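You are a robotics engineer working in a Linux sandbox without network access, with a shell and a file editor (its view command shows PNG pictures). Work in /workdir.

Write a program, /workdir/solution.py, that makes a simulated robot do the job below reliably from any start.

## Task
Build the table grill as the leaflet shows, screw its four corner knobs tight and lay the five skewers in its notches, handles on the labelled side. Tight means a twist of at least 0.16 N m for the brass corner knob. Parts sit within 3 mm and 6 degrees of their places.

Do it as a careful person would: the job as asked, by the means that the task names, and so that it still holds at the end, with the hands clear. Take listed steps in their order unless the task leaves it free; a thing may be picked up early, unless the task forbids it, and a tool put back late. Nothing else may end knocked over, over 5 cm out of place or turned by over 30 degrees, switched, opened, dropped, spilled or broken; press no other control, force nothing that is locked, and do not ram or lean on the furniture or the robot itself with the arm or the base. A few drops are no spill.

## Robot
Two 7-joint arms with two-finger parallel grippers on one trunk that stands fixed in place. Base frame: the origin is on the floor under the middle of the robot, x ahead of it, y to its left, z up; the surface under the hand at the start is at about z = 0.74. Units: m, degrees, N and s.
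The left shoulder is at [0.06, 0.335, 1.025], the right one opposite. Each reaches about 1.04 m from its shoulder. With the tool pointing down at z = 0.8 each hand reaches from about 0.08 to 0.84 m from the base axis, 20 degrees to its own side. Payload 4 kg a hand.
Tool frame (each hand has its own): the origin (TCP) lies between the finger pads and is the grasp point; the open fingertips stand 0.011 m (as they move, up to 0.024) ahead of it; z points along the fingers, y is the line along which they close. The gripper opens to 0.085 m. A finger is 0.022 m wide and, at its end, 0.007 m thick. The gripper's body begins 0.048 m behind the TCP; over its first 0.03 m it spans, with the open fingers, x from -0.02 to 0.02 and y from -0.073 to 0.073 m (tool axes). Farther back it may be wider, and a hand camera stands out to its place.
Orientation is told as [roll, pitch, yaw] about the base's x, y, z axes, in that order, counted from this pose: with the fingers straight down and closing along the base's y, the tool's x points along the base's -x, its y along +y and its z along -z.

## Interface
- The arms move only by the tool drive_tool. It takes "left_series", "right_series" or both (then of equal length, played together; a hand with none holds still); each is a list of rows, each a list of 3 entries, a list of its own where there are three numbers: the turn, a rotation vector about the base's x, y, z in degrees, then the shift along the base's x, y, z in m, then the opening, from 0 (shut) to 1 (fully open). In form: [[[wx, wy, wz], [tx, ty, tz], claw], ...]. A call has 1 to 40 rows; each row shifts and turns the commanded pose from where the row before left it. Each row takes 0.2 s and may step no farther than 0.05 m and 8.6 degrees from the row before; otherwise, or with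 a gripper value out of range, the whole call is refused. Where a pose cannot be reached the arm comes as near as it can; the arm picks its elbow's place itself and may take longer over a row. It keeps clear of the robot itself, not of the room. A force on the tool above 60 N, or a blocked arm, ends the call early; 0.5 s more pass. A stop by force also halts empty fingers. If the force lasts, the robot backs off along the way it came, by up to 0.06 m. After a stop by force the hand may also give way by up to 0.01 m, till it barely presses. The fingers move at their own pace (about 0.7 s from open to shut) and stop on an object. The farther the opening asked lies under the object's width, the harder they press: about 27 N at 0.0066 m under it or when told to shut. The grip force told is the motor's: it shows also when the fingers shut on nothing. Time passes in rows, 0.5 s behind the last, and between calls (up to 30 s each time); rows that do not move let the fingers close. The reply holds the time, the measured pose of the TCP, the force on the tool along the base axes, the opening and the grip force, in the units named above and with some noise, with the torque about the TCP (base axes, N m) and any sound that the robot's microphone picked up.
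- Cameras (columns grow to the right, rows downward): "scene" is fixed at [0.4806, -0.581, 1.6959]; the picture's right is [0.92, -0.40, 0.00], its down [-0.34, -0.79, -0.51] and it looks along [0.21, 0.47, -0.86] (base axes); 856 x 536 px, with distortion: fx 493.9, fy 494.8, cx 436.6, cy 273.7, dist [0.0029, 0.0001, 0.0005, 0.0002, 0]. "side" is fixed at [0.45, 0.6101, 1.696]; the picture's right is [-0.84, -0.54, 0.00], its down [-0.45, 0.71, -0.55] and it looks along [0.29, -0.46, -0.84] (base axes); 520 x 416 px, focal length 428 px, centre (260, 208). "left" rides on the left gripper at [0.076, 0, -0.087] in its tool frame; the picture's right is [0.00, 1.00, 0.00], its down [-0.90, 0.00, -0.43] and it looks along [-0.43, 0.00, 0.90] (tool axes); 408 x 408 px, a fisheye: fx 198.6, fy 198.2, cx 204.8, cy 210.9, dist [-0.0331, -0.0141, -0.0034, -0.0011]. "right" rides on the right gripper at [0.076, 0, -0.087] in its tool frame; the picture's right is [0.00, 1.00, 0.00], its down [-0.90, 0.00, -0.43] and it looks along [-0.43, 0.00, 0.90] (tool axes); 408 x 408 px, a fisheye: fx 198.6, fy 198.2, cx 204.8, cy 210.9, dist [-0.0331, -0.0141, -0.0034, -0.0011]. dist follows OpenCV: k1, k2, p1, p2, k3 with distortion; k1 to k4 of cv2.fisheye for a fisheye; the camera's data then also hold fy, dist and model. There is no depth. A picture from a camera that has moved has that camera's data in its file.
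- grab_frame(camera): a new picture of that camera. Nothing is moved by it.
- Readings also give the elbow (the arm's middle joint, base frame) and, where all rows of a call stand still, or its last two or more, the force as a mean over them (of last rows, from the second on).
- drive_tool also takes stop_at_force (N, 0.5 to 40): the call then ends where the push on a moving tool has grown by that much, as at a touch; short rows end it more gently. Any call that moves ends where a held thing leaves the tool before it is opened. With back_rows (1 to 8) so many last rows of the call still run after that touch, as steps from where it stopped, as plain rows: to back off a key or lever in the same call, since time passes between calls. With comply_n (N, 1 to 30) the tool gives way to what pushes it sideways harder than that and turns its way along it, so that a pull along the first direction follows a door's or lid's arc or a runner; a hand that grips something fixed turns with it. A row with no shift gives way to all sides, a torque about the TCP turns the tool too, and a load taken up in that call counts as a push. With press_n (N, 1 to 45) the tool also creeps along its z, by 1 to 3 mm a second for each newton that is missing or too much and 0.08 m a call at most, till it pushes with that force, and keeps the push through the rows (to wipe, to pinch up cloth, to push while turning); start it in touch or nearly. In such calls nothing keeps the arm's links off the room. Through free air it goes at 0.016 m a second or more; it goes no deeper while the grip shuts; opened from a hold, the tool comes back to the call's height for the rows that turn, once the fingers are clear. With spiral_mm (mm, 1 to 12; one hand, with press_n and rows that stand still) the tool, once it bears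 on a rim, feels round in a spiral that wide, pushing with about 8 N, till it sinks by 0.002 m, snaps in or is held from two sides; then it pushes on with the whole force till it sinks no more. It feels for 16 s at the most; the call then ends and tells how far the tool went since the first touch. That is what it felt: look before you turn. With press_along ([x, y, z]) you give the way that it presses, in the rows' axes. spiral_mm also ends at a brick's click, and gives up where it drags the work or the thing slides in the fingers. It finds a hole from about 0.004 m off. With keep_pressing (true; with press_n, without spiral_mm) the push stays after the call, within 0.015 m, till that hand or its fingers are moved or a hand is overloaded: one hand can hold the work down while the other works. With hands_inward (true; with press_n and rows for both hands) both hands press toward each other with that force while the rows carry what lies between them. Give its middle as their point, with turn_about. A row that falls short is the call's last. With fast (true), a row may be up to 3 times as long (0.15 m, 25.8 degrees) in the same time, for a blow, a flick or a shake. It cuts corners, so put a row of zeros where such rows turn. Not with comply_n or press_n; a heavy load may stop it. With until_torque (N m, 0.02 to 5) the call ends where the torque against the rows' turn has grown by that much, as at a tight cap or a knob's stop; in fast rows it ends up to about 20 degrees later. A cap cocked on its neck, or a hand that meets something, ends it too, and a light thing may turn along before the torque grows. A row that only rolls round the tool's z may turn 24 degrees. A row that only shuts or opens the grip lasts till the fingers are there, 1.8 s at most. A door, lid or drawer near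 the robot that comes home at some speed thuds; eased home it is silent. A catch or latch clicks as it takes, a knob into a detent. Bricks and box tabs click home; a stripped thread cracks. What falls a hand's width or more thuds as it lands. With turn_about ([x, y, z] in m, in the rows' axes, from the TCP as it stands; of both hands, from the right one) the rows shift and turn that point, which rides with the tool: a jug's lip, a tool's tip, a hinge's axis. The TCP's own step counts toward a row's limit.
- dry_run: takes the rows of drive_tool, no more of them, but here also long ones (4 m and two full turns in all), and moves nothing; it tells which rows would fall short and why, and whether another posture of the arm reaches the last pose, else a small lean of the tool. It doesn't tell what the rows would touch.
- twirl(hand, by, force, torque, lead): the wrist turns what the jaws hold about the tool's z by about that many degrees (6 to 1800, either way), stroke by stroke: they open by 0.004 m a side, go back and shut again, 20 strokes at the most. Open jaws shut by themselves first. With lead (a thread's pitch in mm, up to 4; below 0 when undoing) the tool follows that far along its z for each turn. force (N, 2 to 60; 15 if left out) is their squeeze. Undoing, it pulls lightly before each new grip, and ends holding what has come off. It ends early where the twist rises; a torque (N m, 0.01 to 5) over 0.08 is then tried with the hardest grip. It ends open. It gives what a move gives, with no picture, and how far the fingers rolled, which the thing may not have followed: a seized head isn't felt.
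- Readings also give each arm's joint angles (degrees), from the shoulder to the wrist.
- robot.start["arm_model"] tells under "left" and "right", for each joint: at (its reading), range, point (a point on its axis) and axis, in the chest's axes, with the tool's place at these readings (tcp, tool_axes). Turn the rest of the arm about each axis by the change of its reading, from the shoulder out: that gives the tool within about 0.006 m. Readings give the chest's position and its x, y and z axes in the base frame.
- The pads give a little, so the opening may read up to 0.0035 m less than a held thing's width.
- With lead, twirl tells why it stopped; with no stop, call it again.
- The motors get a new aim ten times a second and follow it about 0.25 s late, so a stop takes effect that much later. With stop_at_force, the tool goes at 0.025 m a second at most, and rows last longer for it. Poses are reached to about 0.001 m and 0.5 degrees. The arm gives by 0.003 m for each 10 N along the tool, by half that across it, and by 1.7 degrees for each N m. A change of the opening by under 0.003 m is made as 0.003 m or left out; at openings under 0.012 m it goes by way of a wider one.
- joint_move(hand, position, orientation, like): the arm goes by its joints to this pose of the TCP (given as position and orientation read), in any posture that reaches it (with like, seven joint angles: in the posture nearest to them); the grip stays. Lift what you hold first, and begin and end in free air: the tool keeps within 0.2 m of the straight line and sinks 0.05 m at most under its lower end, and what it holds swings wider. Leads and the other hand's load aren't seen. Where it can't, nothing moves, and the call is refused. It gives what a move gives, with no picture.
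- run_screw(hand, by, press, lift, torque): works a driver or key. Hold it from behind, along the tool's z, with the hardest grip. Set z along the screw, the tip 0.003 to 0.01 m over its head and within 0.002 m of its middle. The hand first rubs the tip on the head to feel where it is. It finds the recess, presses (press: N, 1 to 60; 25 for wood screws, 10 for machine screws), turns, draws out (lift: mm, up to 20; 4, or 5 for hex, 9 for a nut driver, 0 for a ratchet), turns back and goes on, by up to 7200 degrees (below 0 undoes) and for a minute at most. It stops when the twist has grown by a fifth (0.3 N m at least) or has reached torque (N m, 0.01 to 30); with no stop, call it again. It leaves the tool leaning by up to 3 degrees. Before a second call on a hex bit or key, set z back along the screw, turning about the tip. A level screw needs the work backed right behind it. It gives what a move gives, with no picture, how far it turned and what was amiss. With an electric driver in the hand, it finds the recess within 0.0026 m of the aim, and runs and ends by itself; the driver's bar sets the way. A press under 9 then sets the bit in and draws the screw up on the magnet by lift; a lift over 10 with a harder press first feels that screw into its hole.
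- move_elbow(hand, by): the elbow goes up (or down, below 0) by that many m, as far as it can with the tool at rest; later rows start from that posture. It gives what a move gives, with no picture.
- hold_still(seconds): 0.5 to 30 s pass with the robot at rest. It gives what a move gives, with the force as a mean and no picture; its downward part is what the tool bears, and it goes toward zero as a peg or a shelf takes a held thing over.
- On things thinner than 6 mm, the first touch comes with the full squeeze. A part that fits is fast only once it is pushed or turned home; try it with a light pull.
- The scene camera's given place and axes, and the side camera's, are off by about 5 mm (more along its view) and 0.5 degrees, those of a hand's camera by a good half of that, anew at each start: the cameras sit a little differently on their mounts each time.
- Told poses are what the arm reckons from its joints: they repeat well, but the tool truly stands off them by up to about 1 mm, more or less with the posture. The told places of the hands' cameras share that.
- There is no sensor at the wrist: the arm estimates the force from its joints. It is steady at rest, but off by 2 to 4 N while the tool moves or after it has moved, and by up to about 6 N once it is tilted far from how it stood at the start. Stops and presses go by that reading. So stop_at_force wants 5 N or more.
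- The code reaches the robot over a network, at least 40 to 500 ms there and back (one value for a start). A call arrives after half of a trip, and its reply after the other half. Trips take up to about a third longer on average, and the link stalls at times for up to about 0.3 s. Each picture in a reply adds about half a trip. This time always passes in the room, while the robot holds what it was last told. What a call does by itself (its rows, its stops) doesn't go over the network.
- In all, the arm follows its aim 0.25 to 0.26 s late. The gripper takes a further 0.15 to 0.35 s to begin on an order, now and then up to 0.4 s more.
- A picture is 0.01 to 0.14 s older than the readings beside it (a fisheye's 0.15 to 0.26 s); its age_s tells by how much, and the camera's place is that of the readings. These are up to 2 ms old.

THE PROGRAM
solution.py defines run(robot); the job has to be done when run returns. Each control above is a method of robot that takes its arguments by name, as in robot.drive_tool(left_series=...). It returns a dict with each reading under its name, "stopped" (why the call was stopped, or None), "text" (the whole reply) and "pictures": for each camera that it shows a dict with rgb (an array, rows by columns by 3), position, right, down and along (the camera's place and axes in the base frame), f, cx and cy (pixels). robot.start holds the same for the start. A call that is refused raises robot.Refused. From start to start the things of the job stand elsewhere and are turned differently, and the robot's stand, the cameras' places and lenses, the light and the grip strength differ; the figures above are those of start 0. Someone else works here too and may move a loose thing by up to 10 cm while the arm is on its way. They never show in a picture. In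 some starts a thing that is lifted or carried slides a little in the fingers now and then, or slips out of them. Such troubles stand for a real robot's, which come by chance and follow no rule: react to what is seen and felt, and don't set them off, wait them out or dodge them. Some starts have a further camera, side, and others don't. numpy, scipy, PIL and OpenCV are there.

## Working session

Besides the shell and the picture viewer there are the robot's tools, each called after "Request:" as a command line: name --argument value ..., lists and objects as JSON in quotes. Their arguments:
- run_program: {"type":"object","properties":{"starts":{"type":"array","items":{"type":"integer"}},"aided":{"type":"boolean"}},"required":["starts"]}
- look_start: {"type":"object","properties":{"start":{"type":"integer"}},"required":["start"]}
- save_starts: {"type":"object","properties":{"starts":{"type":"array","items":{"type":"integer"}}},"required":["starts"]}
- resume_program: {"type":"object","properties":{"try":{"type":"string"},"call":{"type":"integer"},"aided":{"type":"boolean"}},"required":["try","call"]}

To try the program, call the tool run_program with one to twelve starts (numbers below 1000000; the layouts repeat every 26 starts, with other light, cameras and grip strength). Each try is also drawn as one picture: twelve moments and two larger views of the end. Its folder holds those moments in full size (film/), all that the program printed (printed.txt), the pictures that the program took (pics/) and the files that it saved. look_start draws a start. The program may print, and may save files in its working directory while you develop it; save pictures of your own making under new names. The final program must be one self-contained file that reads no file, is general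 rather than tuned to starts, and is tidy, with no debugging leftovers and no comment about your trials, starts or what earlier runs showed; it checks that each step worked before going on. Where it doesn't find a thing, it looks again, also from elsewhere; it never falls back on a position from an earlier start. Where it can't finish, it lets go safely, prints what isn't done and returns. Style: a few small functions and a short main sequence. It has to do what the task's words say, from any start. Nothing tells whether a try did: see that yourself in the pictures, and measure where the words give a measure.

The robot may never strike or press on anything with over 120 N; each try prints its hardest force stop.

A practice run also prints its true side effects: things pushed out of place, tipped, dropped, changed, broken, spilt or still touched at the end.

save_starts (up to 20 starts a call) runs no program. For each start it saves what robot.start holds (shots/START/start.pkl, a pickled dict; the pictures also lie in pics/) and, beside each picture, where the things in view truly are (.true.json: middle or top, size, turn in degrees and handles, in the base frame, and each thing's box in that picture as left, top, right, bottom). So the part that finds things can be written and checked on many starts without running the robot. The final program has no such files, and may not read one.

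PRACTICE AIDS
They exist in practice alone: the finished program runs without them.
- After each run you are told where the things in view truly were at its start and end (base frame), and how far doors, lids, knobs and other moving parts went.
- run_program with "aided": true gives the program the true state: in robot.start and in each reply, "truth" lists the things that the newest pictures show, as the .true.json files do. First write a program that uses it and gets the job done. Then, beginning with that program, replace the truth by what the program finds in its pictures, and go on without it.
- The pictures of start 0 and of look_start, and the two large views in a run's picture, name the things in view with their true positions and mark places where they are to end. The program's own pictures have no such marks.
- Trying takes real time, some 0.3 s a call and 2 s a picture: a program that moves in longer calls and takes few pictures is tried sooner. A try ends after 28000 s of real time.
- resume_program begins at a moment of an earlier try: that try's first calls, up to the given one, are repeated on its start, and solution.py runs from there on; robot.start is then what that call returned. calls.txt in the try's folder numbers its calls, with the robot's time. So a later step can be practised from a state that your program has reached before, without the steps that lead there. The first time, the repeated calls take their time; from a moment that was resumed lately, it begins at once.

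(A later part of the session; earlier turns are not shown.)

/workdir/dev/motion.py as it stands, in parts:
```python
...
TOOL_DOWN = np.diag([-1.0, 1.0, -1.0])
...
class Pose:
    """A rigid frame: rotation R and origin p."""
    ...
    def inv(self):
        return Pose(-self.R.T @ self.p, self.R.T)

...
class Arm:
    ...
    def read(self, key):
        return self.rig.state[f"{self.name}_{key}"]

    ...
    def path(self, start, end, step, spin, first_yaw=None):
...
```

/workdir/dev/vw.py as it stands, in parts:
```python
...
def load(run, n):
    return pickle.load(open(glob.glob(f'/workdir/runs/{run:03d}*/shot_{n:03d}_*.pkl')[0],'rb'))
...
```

View /workdir/tmp/v.png

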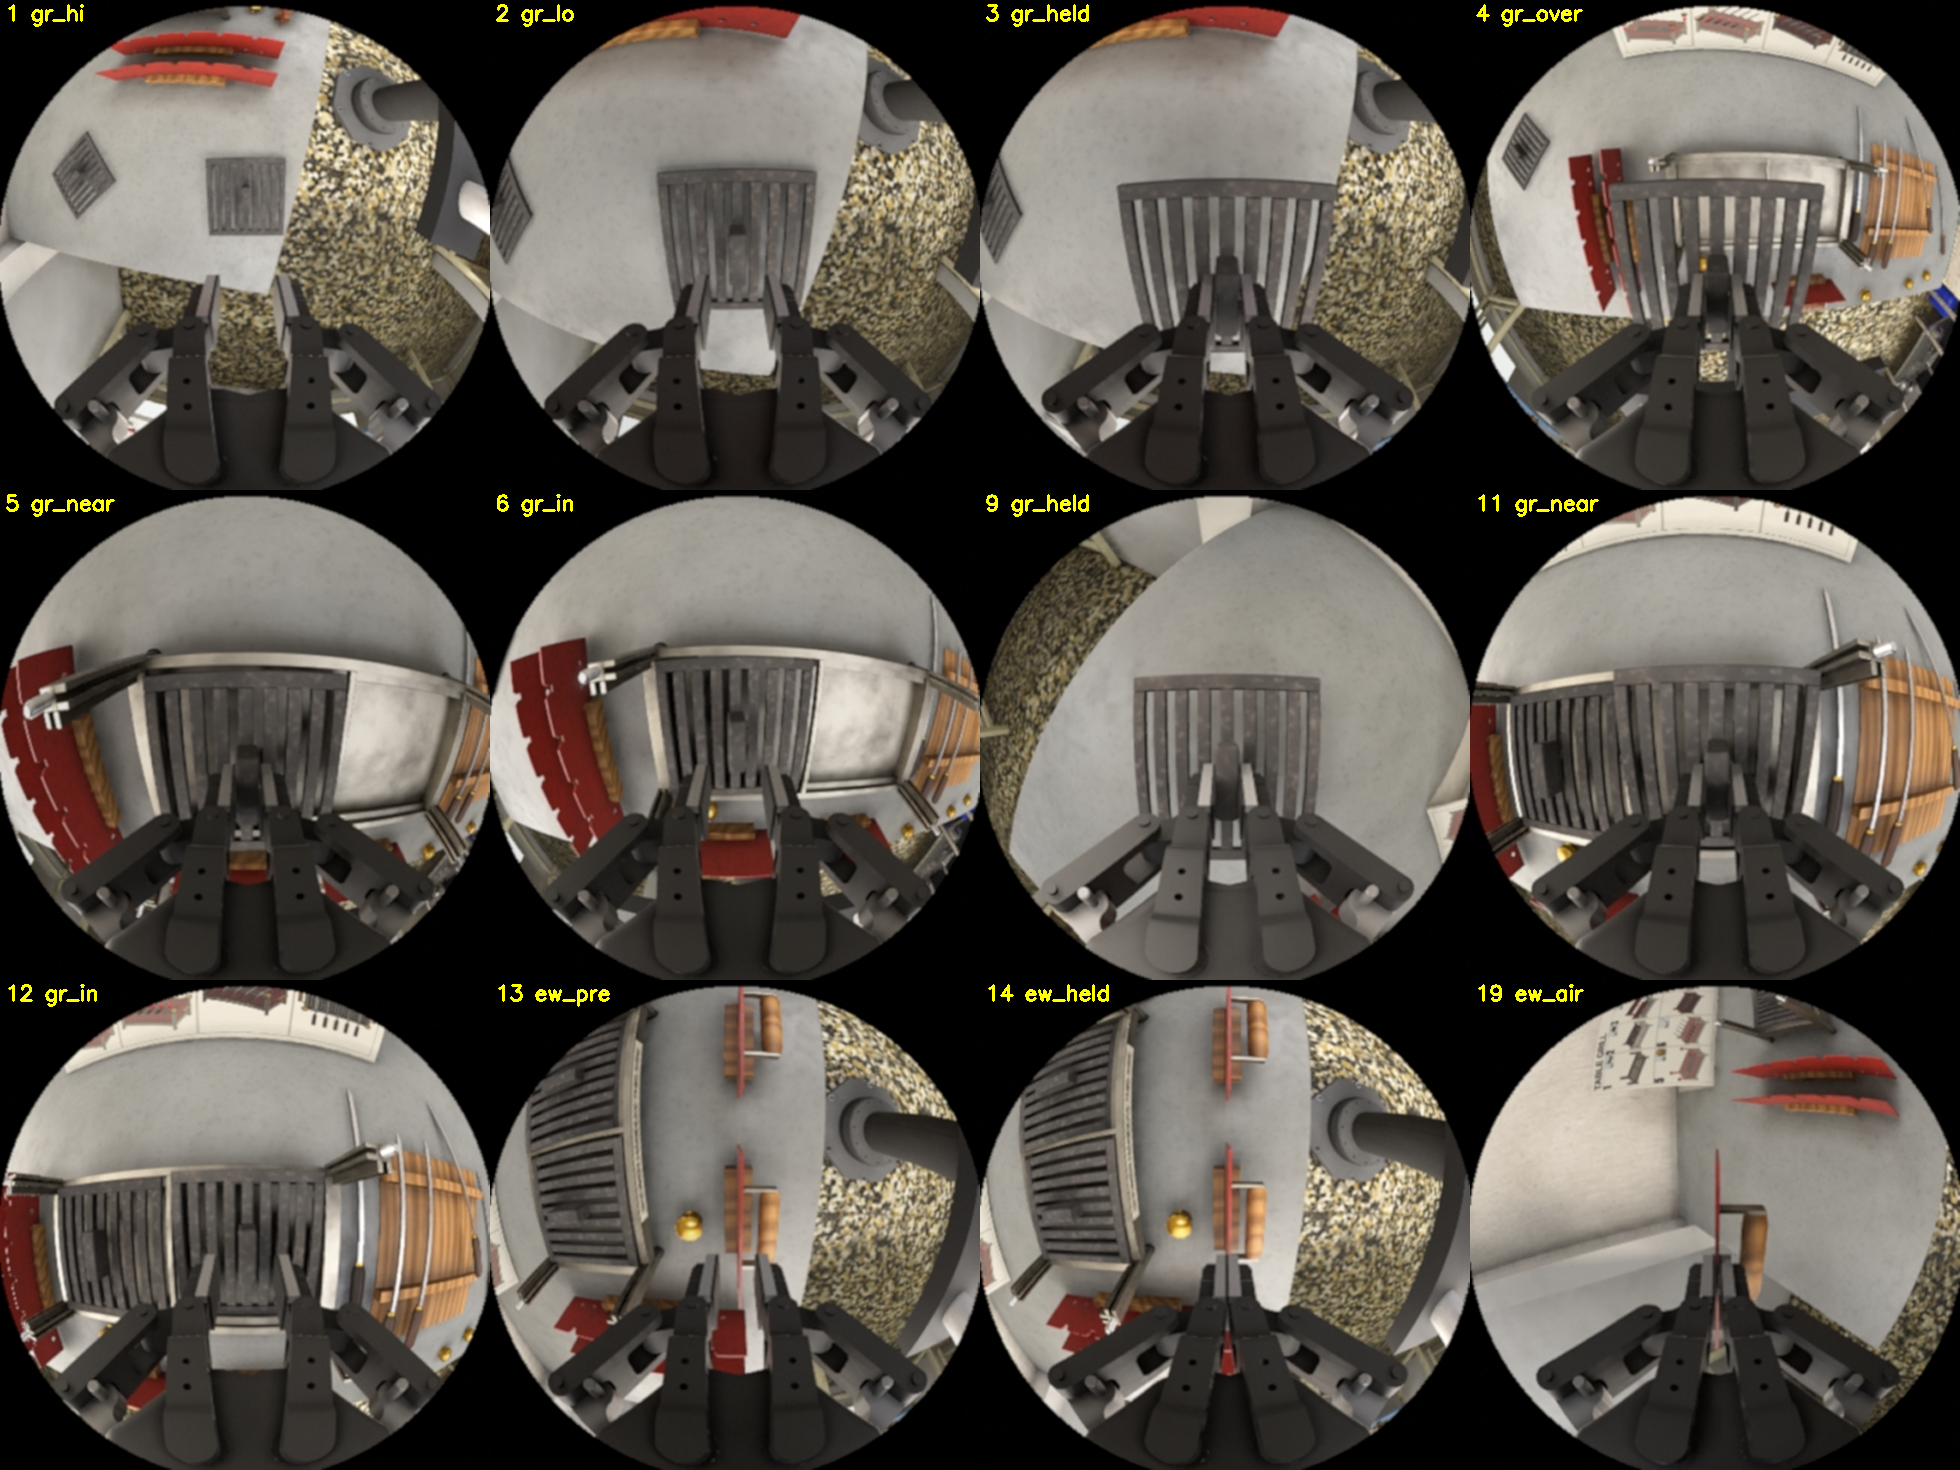

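```bash
cd /workdir && grep -v "^{'stopped" runs/009_start9/printed.txt | head -12; python3 dev/vw.py 5 6,7,8,9 2.4 2 tmp/v.png; python3 dev/vw.py 9 5,6,12,3 2.4 2 tmp/v2.png
```

```text
at l [-0.5  0.6  0.3] [-0.1 -0.  -0. ] F [-0.8, 2.1, 3.0] T [-0.46, -0.09, 0.16] gap 0.0301 0.0 j7 95.0 t 14.7 []
grip l [0.  0.7 0.4] [-0.1 -0.  -0. ] F [-2.1, 1.5, 5.3] T [-0.08, 0.02, 0.28] gap 0.0119 35.8 j7 95.0 t 16.3 []
lift l [  0.5  -0.6 -49.8] [-0.1 -0.  -0. ] F [-1.9, -0.1, -4.0] T [-0.07, -0.29, -0.22] gap 0.0119 35.7 j7 94.9 t 17.8 []
[([0.549, 0.472, 0.804], -169.0, 0), ([0.845, 0.469, 0.754], 131.0, 0)]
STOP None ['left hand out of reach, approached as far as the arm can: row 14 (row 14: joint 4 at its end (1 is at the shoulder); short by 0.009 m and 2.0 degrees)']
[([0.705, 0.096, 0.8], -90.0, 8), ([0.845, 0.469, 0.754], 131.0, 0)]
above l [ -0.1   0.4 -16.3] [-0.3 -0.3 -0.1] F [-1.7, -4.3, 6.1] T [0.69, -0.31, 0.38] gap 0.0119 35.7 j7 -15.0 t 27.8 []
STOP stopped in row 5 (left hand): the force on the tool changed by as much as was asked; the commanded pose now lies on the row's line, as far along as the tool got []
down l [-0.5 -1.6 -8. ] [-0.1 -0.8 -0.2] F [-2.3, -0.2, -0.3] T [0.02, -0.33, 0.08] gap 0.0119 35.9 j7 -14.9 t 30.4 []
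[([0.705, 0.098, 0.791], -90.0, 3), ([0.845, 0.469, 0.754], 131.0, 0)] [([0.705, 0.035, 0.801], -90.0, 0)]
STOP None ['left hand out of reach, approached as far as the arm can: row 4 (row 4: joint 4 at its end (1 is at the shoulder); short by 0.025 m and 0.0 degrees)']
at l [0.1 0.  0.5] [-0.3 -0.1  0.1] F [-0.5, 0.2, 0.1] T [-0.16, -0.31, 0.07] gap 0.0297 0.1 j7 -32.6 t 45.7 []
```

View /workdir/tmp/v.png

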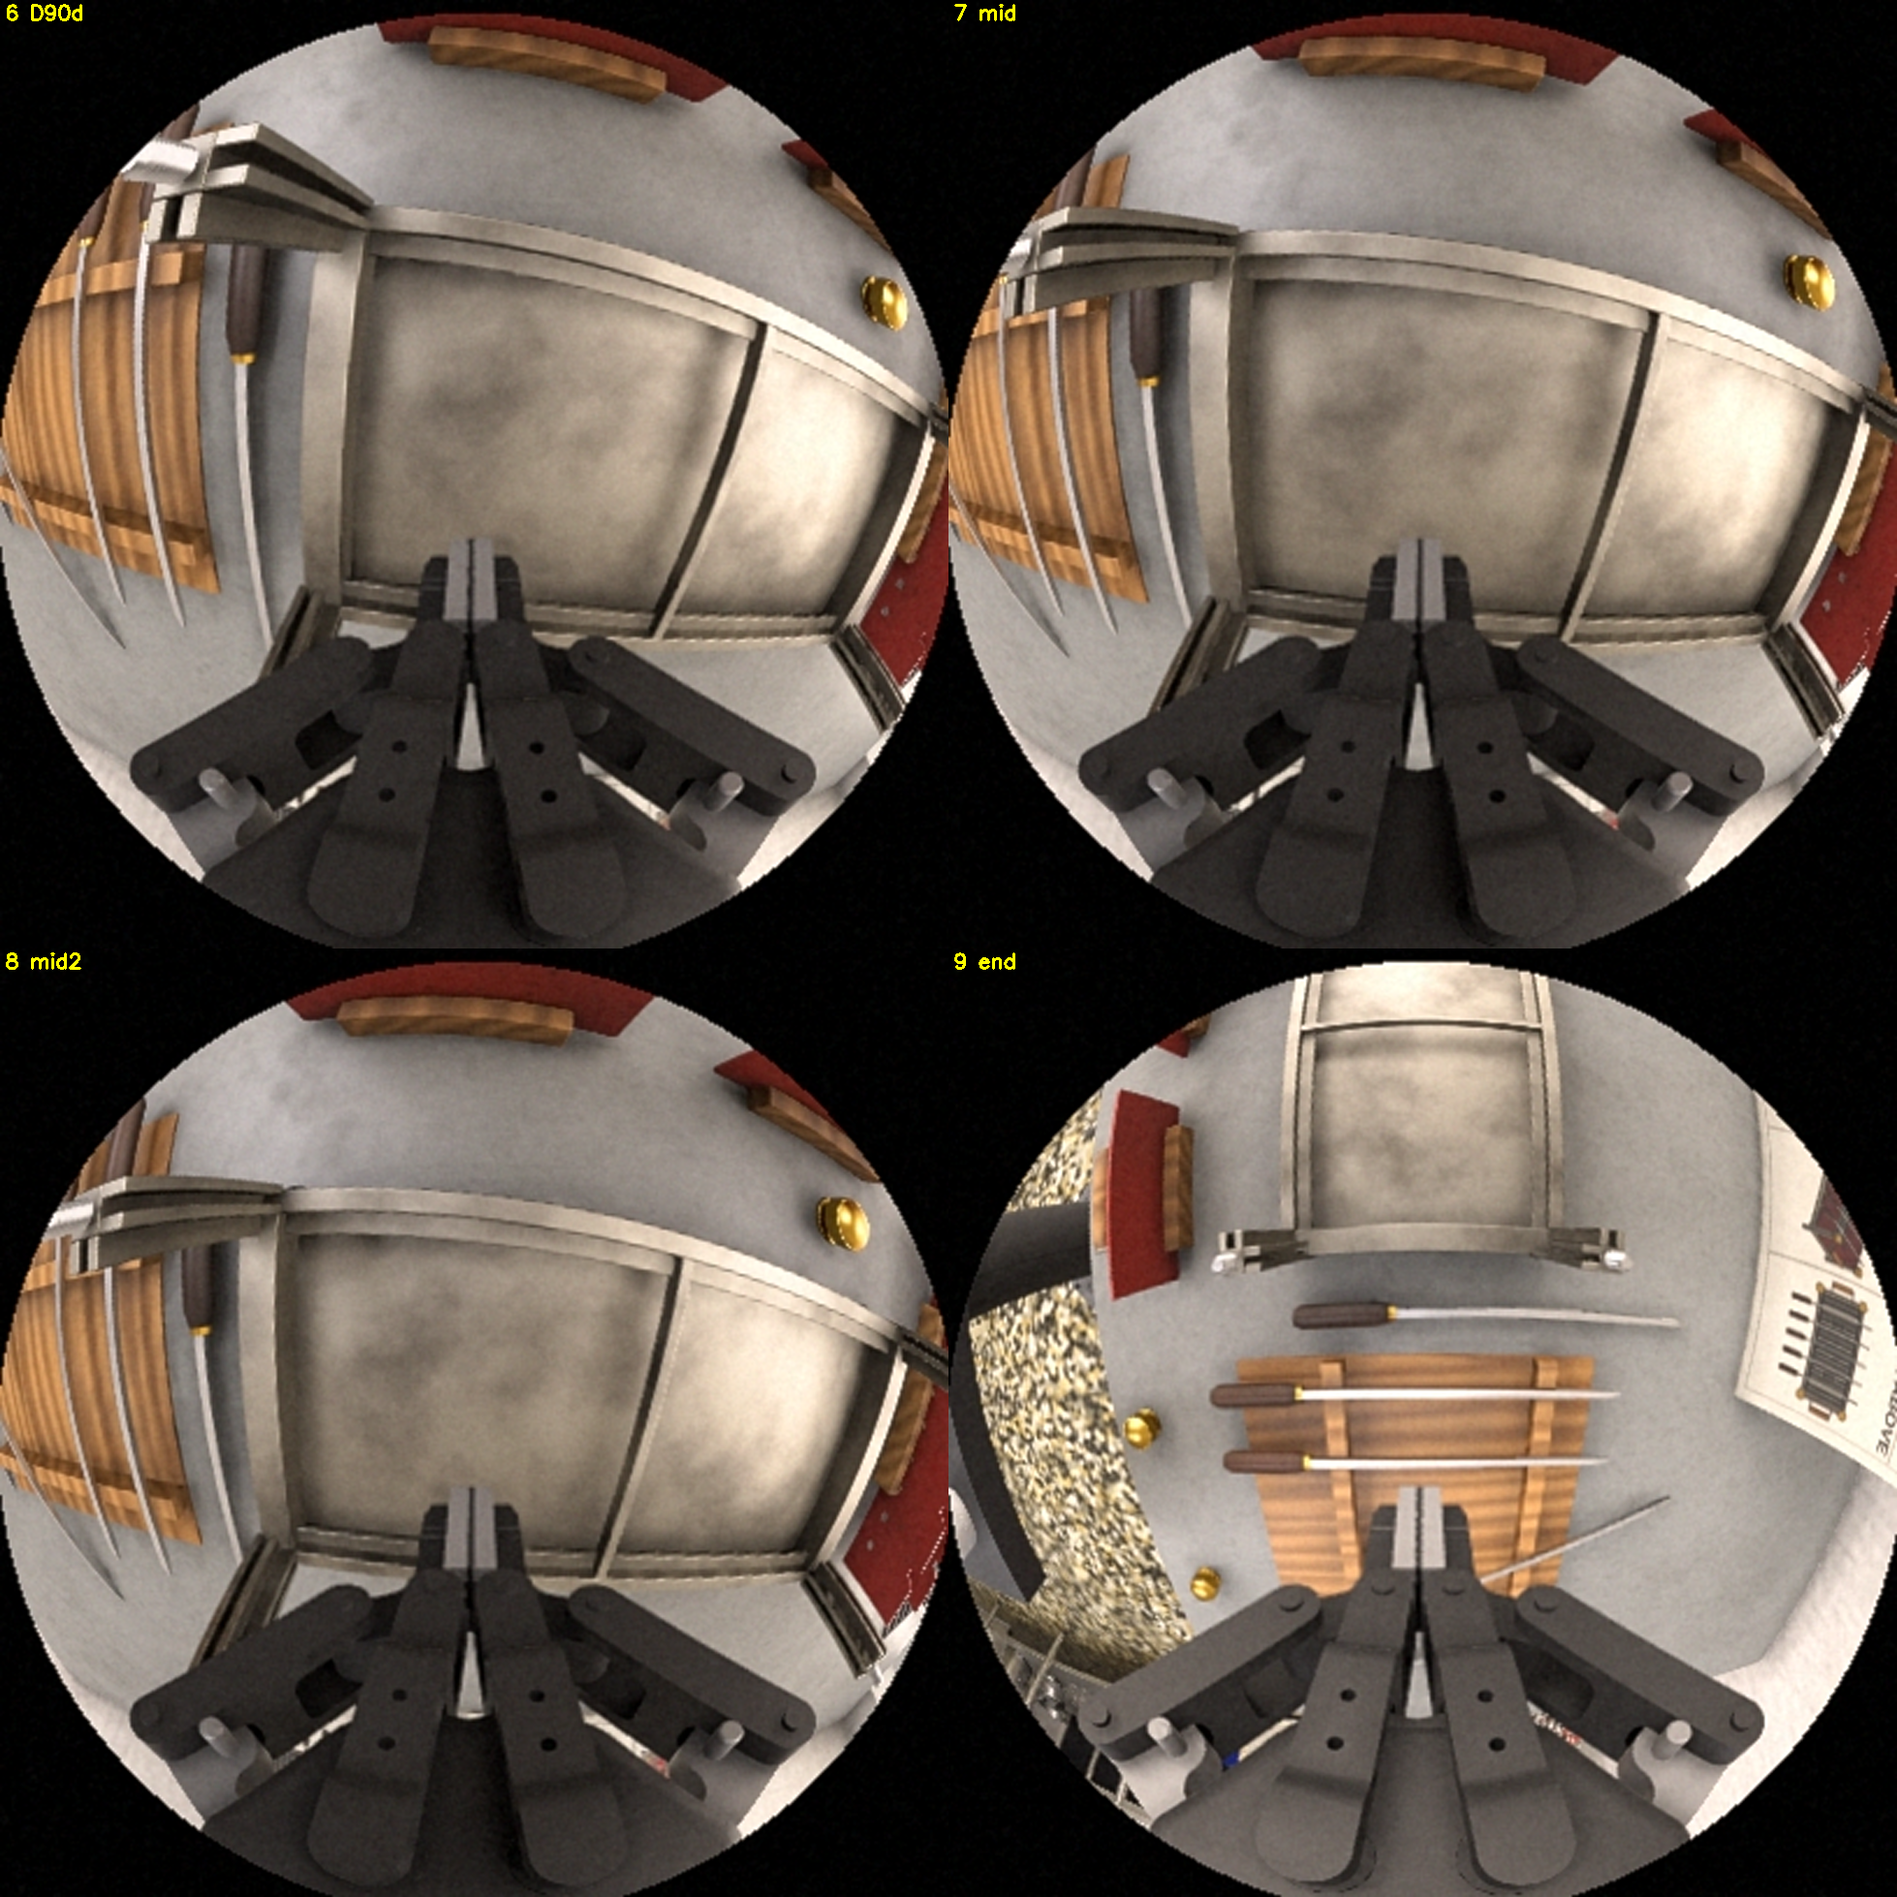

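View /workdir/tmp/v2.png

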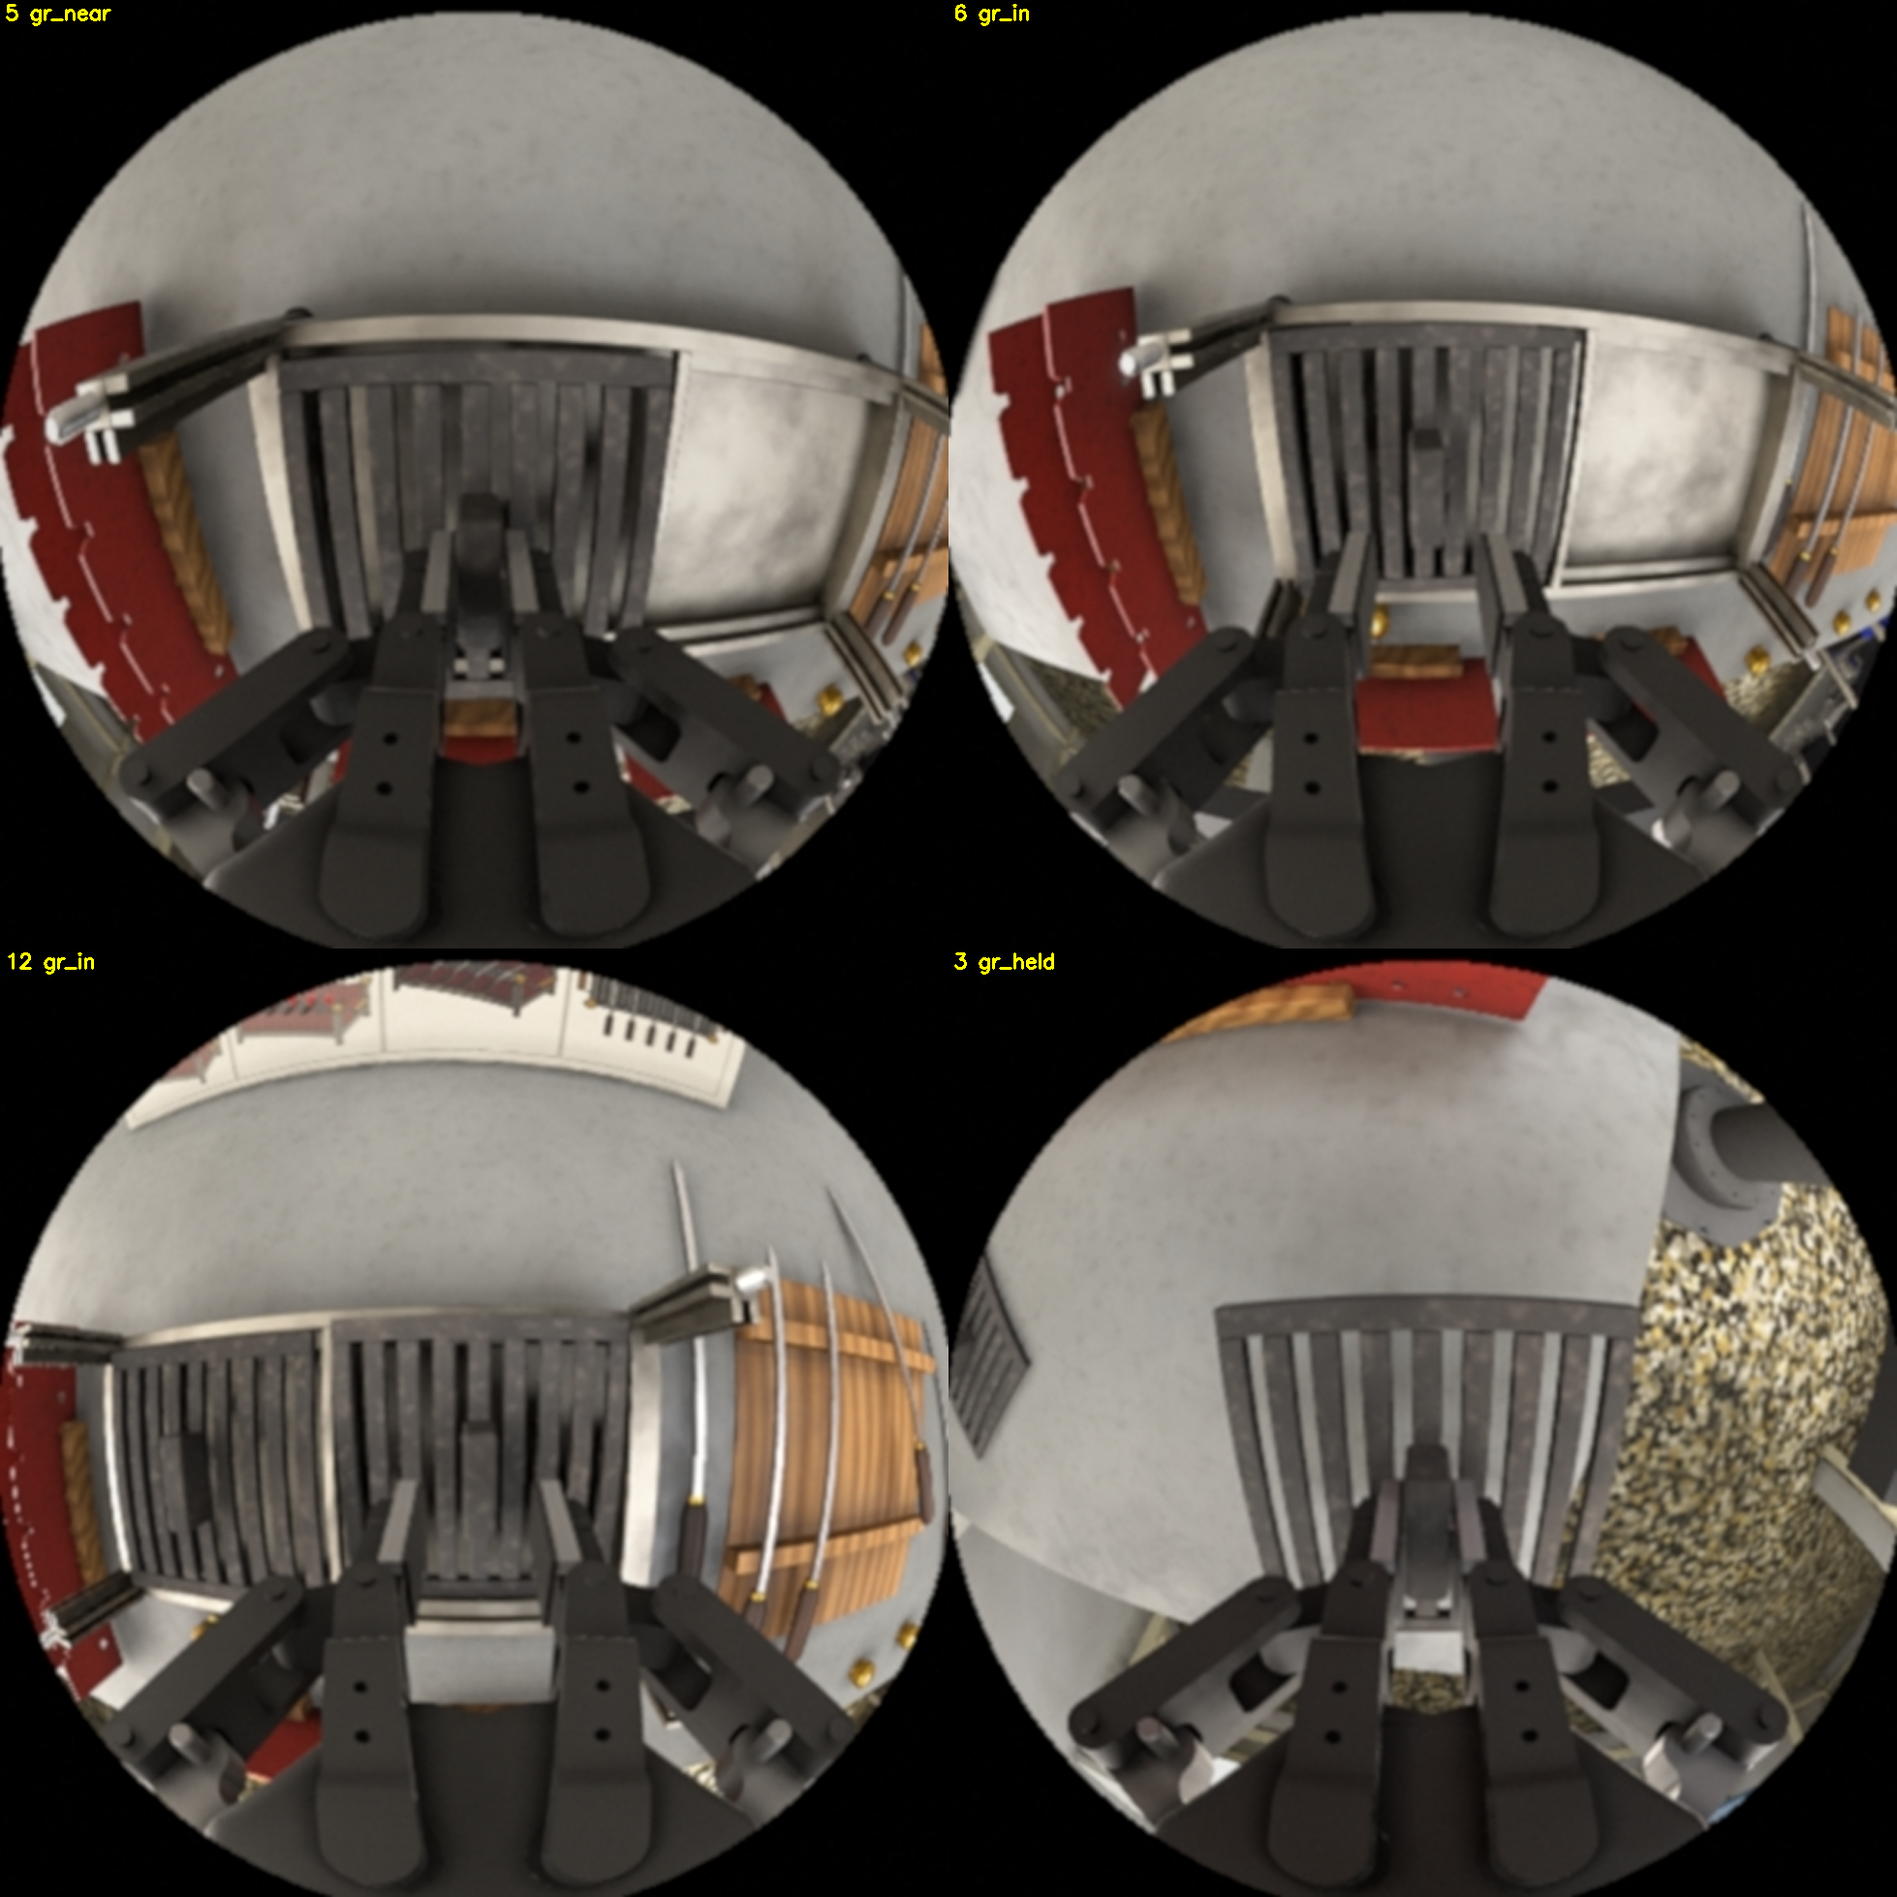

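```bash
cd /workdir && cat > tmp/c.py <<'E'
import sys; sys.path.insert(0,'dev'); import vw
exec(open('dev/motion.py').read())
np.set_printoptions(precision=5,suppress=True,linewidth=200)
for r,n in ((9,1),(9,5),(9,19),(5,3),(5,9)):
    tag,cam,pic,st=vw.load(r,n)
    print({k:v for k,v in pic.items() if k!='rgb'})
    T=Pose(st[cam+'_position'],Rotation.from_euler('xyz',st[cam+'_orientation'],degrees=True).as_matrix()@TOOL_DOWN)
    C=Pose(pic['position'],np.array([pic['right'],pic['down'],pic['along']]).T)
    M=T.inv()@C; print(M.p,M.R.T.ravel())
E
python3 tmp/c.py
```

```text
{'position': array([0.5632, 0.3959, 1.0861]), 'right': array([-0.9815, -0.1918,  0.0001]), 'down': array([-0.1732,  0.8863,  0.4295]), 'along': array([-0.0825,  0.4215, -0.9031]), 'f': 198.6, 'cx': 204.8, 'cy': 210.9, 'fy': 198.2, 'dist': array([-0.0331, -0.0141, -0.0034, -0.0011]), 'model': 'fisheye', 'age_s': 0.172}
[ 0.07683 -0.00009 -0.08587] [-0.00075  1.00006  0.00164 -0.90231  0.00008 -0.43108 -0.43107 -0.00177  0.90235]
{'position': array([0.7819, 0.0955, 0.9066]), 'right': array([ 0.0009, -1.    , -0.0021]), 'down': array([-0.9007, -0.0018,  0.4344]), 'along': array([-0.4344,  0.0015, -0.9007]), 'f': 198.6, 'cx': 204.8, 'cy': 210.9, 'fy': 198.2, 'dist': array([-0.0331, -0.0141, -0.0034, -0.0011]), 'model': 'fisheye', 'age_s': 0.192}
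[ 0.07635  0.00028 -0.0862 ] [-0.00083  1.      -0.00313 -0.90296 -0.00202 -0.42967 -0.42967  0.00247  0.90296]
{'position': array([0.4792, 0.3438, 1.0476]), 'right': array([-0.5466, -0.0015, -0.8375]), 'down': array([-0.3591,  0.9038,  0.2328]), 'along': array([ 0.7566,  0.4279, -0.4945]), 'f': 198.6, 'cx': 204.8, 'cy': 210.9, 'fy': 198.2, 'dist': array([-0.0331, -0.0141, -0.0034, -0.0011]), 'model': 'fisheye', 'age_s': 0.195}
[ 0.07591  0.00093 -0.08683] [ 0.00099  1.00009  0.00121 -0.90276  0.00138 -0.43014 -0.43008 -0.00072  0.90283]
{'position': array([ 0.6426, -0.0921,  0.8998]), 'right': array([-0.4246,  0.9053, -0.0027]), 'down': array([0.8178, 0.3849, 0.4279]), 'along': array([ 0.3885,  0.1795, -0.9038]), 'f': 198.6, 'cx': 204.8, 'cy': 210.9, 'fy': 198.2, 'dist': array([-0.0331, -0.0141, -0.0034, -0.0011]), 'model': 'fisheye', 'age_s': 0.196}
[ 0.0767   0.00004 -0.08617] [ 0.00047  0.99993  0.00096 -0.9031   0.00089 -0.42948 -0.42953 -0.00068  0.90305]
{'position': array([ 0.7038, -0.0917,  0.9998]), 'right': array([ 1.    , -0.0023,  0.0035]), 'down': array([-0.0036, -0.9014,  0.4332]), 'along': array([ 0.0021, -0.4332, -0.9014]), 'f': 198.6, 'cx': 204.8, 'cy': 210.9, 'fy': 198.2, 'dist': array([-0.0331, -0.0141, -0.0034, -0.0011]), 'model': 'fisheye', 'age_s': 0.184}
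[ 0.0759  -0.00061 -0.0864 ] [ 0.00119  1.00001 -0.00175 -0.90141  0.0003  -0.4332  -0.43319  0.00204  0.9014 ]
```

```bash
cd /workdir && cat > tmp/c.py <<'E'
import sys; sys.path.insert(0,'dev'); import vw
for r,n in ((9,1),(9,2),(9,5)):
    tag,cam,pic,st=vw.load(r,n)
    print(st['time'],st['text'][:900]); print()
E
python3 tmp/c.py; head -8 runs/009_start9/calls.txt; cat runs/009_start9/pics/*left.json | head -40; ls runs/009_start9/pics | head
```

```text
9.7 taken

11.9 taken

27.8 taken

1 4.5 s drive_tool
2 4.9 s dry_run
3 9.7 s drive_tool
4 10.1 s grab_frame
5 11.9 s drive_tool
6 12.4 s grab_frame
7 13.7 s drive_tool
8 14.7 s drive_tool
{"position": [0.3461, 0.181, 1.1985], "right": [0.001, 1.0, -0.0021], "down": [0.9029, -0.0, 0.4299], "along": [0.4299, -0.0023, -0.9029], "f": 198.6, "cx": 204.8, "cy": 210.9, "fy": 198.2, "dist": [-0.0331, -0.0141, -0.0034, -0.0011], "model": "fisheye", "age_s": 0.176}{"position": [0.5632, 0.3959, 1.0861], "right": [-0.9815, -0.1918, 0.0001], "down": [-0.1732, 0.8863, 0.4295], "along": [-0.0825, 0.4215, -0.9031], "f": 198.6, "cx": 204.8, "cy": 210.9, "fy": 198.2, "dist": [-0.0331, -0.0141, -0.0034, -0.0011], "model": "fisheye", "age_s": 0.172}{"position": [0.5635, 0.3955, 0.9091], "right": [-0.9817, -0.1905, 0.0001], "down": [-0.1721, 0.8863, 0.4299], "along": [-0.082, 0.422, -0.9029], "f": 198.6, "cx": 204.8, "cy": 210.9, "fy": 198.2, "dist": [-0.0331, -0.0141, -0.0034, -0.0011], "model": "fisheye", "age_s": 0.195}{"position": [0.5633, 0.3963, 0.9089], "right": [-0.9815, -0.1914, 0.0002], "down": [-0.1727, 0.8864, 0.4296], "along": [-0.0824, 0.4216, -0.9031], "f": 198.6, "cx": 204.8, "cy": 210.9, "fy": 198.2, "dist": [-0.0331, -0.0141, -0.0034, -0.0011], "model": "fisheye", "age_s": 0.196}{"position": [0.7775, 0.1022, 1.0871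], "right": [-0.0354, -0.9994, 0.0031], "down": [-0.9058, 0.0334, 0.4225], "along": [-0.4223, 0.0121, -0.9064], "f": 198.6, "cx": 204.8, "cy": 210.9, "fy": 198.2, "dist": [-0.0331, -0.0141, -0.0034, -0.0011], "model": "fisheye", "age_s": 0.186}{"position": [0.7819, 0.0955, 0.9066], "right": [0.0009, -1.0, -0.0021], "down": [-0.9007, -0.0018, 0.4344], "along": [-0.4344, 0.0015, -0.9007], "f": 198.6, "cx": 204.8, "cy": 210.9, "fy": 198.2, "dist": [-0.0331, -0.0141, -0.0034, -0.0011], "model": "fisheye", "age_s": 0.192}{"position": [0.7826, 0.0998, 0.9465], "right": [0.0033, -0.9999, 0.0148], "down": [-0.893, 0.0037, 0.4501], "along": [-0.4501, -0.0148, -0.8929], "f": 198.6, "cx": 204.8, "cy": 210.9, "fy": 198.2, "dist": [-0.0331, -0.0141, -0.0034, -0.0011], "model": "fisheye", "age_s": 0.169}{"position": [0.7815, 0.0998, 1.0601], "right": [0.0034, -0.9999, 0.0146], "down": [-0.8952, 0.0034, 0.4456], "along": [-0.4456, -0.0146, -0.8951], "f": 198.6, "cx": 204.8, "cy": 210.9, "fy": 198.2, "dist": [-0.0331, -0.0141, -0.0034, -0.0011], "model": "fisheye", "age_s": 0.173}{"position": [0.8703, 0.4911, 0.9328], "right": [0.6542, -0.7563, 0.0005], "down": [-0.7529, -0.6512, 0.0957], "along": [-0.0721, -0.0631, -0.9955], "f": 198.6, "cx": 204.8, "cy": 210.9, "fy": 198.2, "dist": [-0.0331, -0.0141, -0.0034, -0.0011], "model": "fisheye", "age_s": 0.192}{"position": [0.8714, 0.4909, 0.9319], "right": [0.6554, -0.7554, -0.0025], "down": [-0.7516, -0.6525, 0.097], "along": [-0.075, -0.0616, -0.9953], "f": 198.6, "cx": 204.8, "cy": 210.9, "fy": 198.2, "dist": [-0.0331, -0.0141, -0.0034, -0.0011], "model": "fisheye", "age_s": 0.196}{"position": [0.8685, 0.4905, 1.0738], "right": [0.6559, -0.7548, 0.0047], "down": [-0.7521, -0.6531, 0.0883], "along": [-0.0636, -0.0615, -0.9961], "f": 198.6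, "cx": 204.8, "cy": 210.9, "fy": 198.2, "dist": [-0.0331, -0.0141, -0.0034, -0.0011], "model": "fisheye", "age_s": 0.191}{"position": [0.739, -0.0265, 0.9303], "right": [0.0007, -1.0, 0.0061], "down": [-0.9951, -0.0, 0.099], "along": [-0.099, -0.0061, -0.9951], "f": 198.6, "cx": 204.8, "cy": 210.9, "fy": 198.2, "dist": [-0.0331, -0.0141, -0.0034, -0.0011], "model": "fisheye", "age_s": 0.192}{"position": [0.7387, -0.026, 0.9539], "right": [0.0005, -1.0, -0.003], "down": [-0.9959, -0.0008, 0.0907], "along": [-0.0907, 0.003, -0.9959], "f": 198.6, "cx": 204.8, "cy": 210.9, "fy": 198.2, "dist": [-0.0331, -0.0141, -0.0034, -0.0011], "model": "fisheye", "age_s": 0.197}{"position": [0.5565, 0.0395, 0.9516], "right": [-1.0, -0.0005, 0.0], "down": [-0.0005, 0.9029, 0.4298], "along": [-0.0003, 0.4298, -0.9029], "f": 198.6, "cx": 204.8, "cy": 210.9, "fy": 198.2, "dist": [-0.0331, -0.0141, -0.0034, -0.0011], "model": "fisheye", "age_s": 0.187}{"position": [0.5553, 0.0378, 0.9596], "right": [-1.0, -0.0003, 0.0013], "down": [0.0002, 0.9027, 0.4303], "along": [-0.0013, 0.4303, -0.9027], "f": 198.6, "cx": 204.8, "cy": 210.9, "fy": 198.2, "dist": [-0.0331, -0.0141, -0.0034, -0.0011], "model": "fisheye", "age_s": 0.165}{"position": [0.4804, 0.4828, 1.0469], "right": [-0.548, -0.0007, -0.8365], "down": [-0.3605, 0.9025, 0.2355], "along": [0.7548, 0.4306, -0.4949], "f": 198.6, "cx": 204.8, "cy": 210.9, "fy": 198.2, "dist": [-0.0331, -0.0141, -0.0034, -0.0011], "model": "fisheye", "age_s": 0.176}{"position": [0.4535, 0.4832, 0.898], "right": [-0.5407, 0.0029, -0.8413], "down": [-0.3614, 0.9022, 0.2354], "along": [0.7596, 0.4313, -0.4867], "f": 198.6, "cx": 204.8, "cy": 210.9, "fy": 198.2, "dist": [-0.0331, -0.0141, -0.0034, -0.0011], "model": "fisheye", "age_s": 0.172}{"position": [0.5554, -0.1206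, 0.9516], "right": [-1.0, 0.0013, 0.0], "down": [0.0012, 0.9057, 0.424], "along": [0.0006, 0.424, -0.9057], "f": 198.6, "cx": 204.8, "cy": 210.9, "fy": 198.2, "dist": [-0.0331, -0.0141, -0.0034, -0.0011], "model": "fisheye", "age_s": 0.195}{"position": [0.5545, -0.1221, 0.9602], "right": [-1.0, 0.0022, -0.003], "down": [0.0008, 0.9024, 0.431], "along": [0.0037, 0.431, -0.9024], "f": 198.6, "cx": 204.8, "cy": 210.9, "fy": 198.2, "dist": [-0.0331, -0.0141, -0.0034, -0.0011], "model": "fisheye", "age_s": 0.185}{"position": [0.4792, 0.3438, 1.0476], "right": [-0.5466, -0.0015, -0.8375], "down": [-0.3591, 0.9038, 0.2328], "along": [0.7566, 0.4279, -0.4945], "f": 198.6, "cx": 204.8, "cy": 210.9, "fy": 198.2, "dist": [-0.0331, -0.0141, -0.0034, -0.0011], "model": "fisheye", "age_s": 0.195}{"position": [0.465, 0.3435, 0.892], "right": [-0.5486, -0.0049, -0.836], "down": [-0.3641, 0.9016, 0.2336], "along": [0.7526, 0.4325, -0.4964], "f": 198.6, "cx": 204.8, "cy": 210.9, "fy": 198.2, "dist": [-0.0331, -0.0141, -0.0034, -0.0011], "model": "fisheye", "age_s": 0.165}000_left.json
000_left.png
000_right.json
000_right.png
000_scene.json
000_scene.png
000_side.json
000_side.png
005_left.json
005_left.png
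```

```bash
cd /workdir && cat > tmp/c.py <<'E'
import sys,pickle; sys.path.insert(0,'dev'); import vw
exec(open('dev/motion.py').read())
np.set_printoptions(precision=4,suppress=True,linewidth=200)
for s in range(0,26,2):
    st=pickle.load(open(f'shots/{s}/start.pkl','rb'))
    for cam in ('left','right'):
        pic=st['pictures'][cam]
        T=Pose(st[cam+'_position'],Rotation.from_euler('xyz',st[cam+'_orientation'],degrees=True).as_matrix()@TOOL_DOWN)
        C=Pose(pic['position'],np.array([pic['right'],pic['down'],pic['along']]).T)
        M=T.inv()@C; print(s,cam,M.p,M.R[:,2],M.R[:,0],pic['f'],pic['cx'],pic['cy'],pic['dist'][:2],pic['rgb'].shape)
E
python3 tmp/c.py
```

```text
0 left [ 0.0766 -0.0001 -0.0868] [-0.4307 -0.0006  0.9025] [-0.0015  1.      0.    ] 198.6 204.8 210.9 [-0.0331 -0.0141] (408, 408, 3)
0 right [ 0.0767  0.0004 -0.0865] [-0.4315  0.0003  0.9022] [-0.0007  1.     -0.0006] 198.6 204.8 210.9 [-0.0331 -0.0141] (408, 408, 3)
2 left [ 0.0764  0.0002 -0.0866] [-0.4316  0.0007  0.9021] [-0.0013  1.     -0.0014] 198.6 204.8 210.9 [-0.0331 -0.0141] (408, 408, 3)
2 right [ 0.076  -0.0006 -0.0866] [-0.4309  0.001   0.9024] [-0.0006  1.     -0.0015] 198.6 204.8 210.9 [-0.0331 -0.0141] (408, 408, 3)
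4 left [ 0.0761 -0.0003 -0.0868] [-0.4297  0.0006  0.9029] [ 0.0005  1.     -0.0004] 198.6 204.8 210.9 [-0.0331 -0.0141] (408, 408, 3)
4 right [ 0.0768 -0.0004 -0.0863] [-0.4303  0.0006  0.9027] [0.0012 1.     0.    ] 198.6 204.8 210.9 [-0.0331 -0.0141] (408, 408, 3)
6 left [ 0.0765  0.0002 -0.087 ] [-0.429  -0.0014  0.9033] [0.0012 1.     0.002 ] 198.6 204.8 210.9 [-0.0331 -0.0141] (408, 408, 3)
6 right [ 0.0762  0.0004 -0.0861] [-0.4296 -0.0005  0.903 ] [0.0009 1.     0.0011] 198.6 204.8 210.9 [-0.0331 -0.0141] (408, 408, 3)
8 left [ 0.0765 -0.0001 -0.0866] [-0.4304  0.0011  0.9027] [ 0.0014  1.     -0.0005] 198.6 204.8 210.9 [-0.0331 -0.0141] (408, 408, 3)
8 right [ 0.0763  0.0006 -0.0865] [-0.4302  0.0007  0.9028] [0.002  1.     0.0002] 198.6 204.8 210.9 [-0.0331 -0.0141] (408, 408, 3)
10 left [ 0.0768  0.0001 -0.0865] [-0.4314 -0.0008  0.9022] [-0.0015  1.      0.0002] 198.6 204.8 210.9 [-0.0331 -0.0141] (408, 408, 3)
10 right [ 0.0758  0.0005 -0.0866] [-0.4312 -0.0004  0.9023] [-0.0014  1.     -0.0001] 198.6 204.8 210.9 [-0.0331 -0.0141] (408, 408, 3)
12 left [ 0.0764  0.0001 -0.0867] [-0.4306 -0.0002  0.9026] [0.0002 1.     0.0004] 198.6 204.8 210.9 [-0.0331 -0.0141] (408, 408, 3)
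12 right [ 0.0764  0.0009 -0.0865] [-0.4314 -0.0002  0.9021] [-0.0001  1.      0.0002] 198.6 204.8 210.9 [-0.0331 -0.0141] (408, 408, 3)
14 left [ 0.0763 -0.0004 -0.0867] [-0.4298 -0.0006  0.9029] [-0.0017  1.     -0.0002] 198.6 204.8 210.9 [-0.0331 -0.0141] (408, 408, 3)
14 right [ 0.077   0.     -0.0865] [-0.4296  0.0001  0.903 ] [-0.0003  1.     -0.0002] 198.6 204.8 210.9 [-0.0331 -0.0141] (408, 408, 3)
16 left [ 0.0765  0.0001 -0.087 ] [-0.4284  0.0002  0.9036] [0.0008 1.     0.0002] 198.6 204.8 210.9 [-0.0331 -0.0141] (408, 408, 3)
16 right [ 0.0769  0.0006 -0.0863] [-0.429   0.0008  0.9033] [ 0.0012  1.     -0.0002] 198.6 204.8 210.9 [-0.0331 -0.0141] (408, 408, 3)
18 left [ 0.0761  0.     -0.0865] [-0.4282  0.0007  0.9037] [-0.0001  1.     -0.0008] 198.6 204.8 210.9 [-0.0331 -0.0141] (408, 408, 3)
18 right [ 0.0756 -0.0001 -0.0863] [-0.4295  0.0012  0.9031] [ 0.0006  1.     -0.0011] 198.6 204.8 210.9 [-0.0331 -0.0141] (408, 408, 3)
20 left [ 0.076   0.     -0.0867] [-0.43    0.0011  0.9028] [ 0.0007  1.     -0.0008] 198.6 204.8 210.9 [-0.0331 -0.0141] (408, 408, 3)
20 right [ 0.0764 -0.0003 -0.0863] [-0.4296  0.0018  0.903 ] [ 0.001   1.     -0.0016] 198.6 204.8 210.9 [-0.0331 -0.0141] (408, 408, 3)
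22 left [ 0.0767  0.0001 -0.0869] [-0.4298  0.0005  0.9029] [ 0.0002  1.     -0.0005] 198.6 204.8 210.9 [-0.0331 -0.0141] (408, 408, 3)
22 right [ 0.0759  0.0005 -0.0866] [-0.4287  0.0001  0.9034] [-0.0004  1.     -0.0003] 198.6 204.8 210.9 [-0.0331 -0.0141] (408, 408, 3)
24 left [ 0.076   0.0001 -0.0868] [-0.4302 -0.0003  0.9027] [-0.0006  1.     -0.0001] 198.6 204.8 210.9 [-0.0331 -0.0141] (408, 408, 3)
24 right [ 0.0765 -0.0006 -0.0863] [-0.4298 -0.0004  0.903 ] [-0.0021  1.     -0.0006] 198.6 204.8 210.9 [-0.0331 -0.0141] (408, 408, 3)
```

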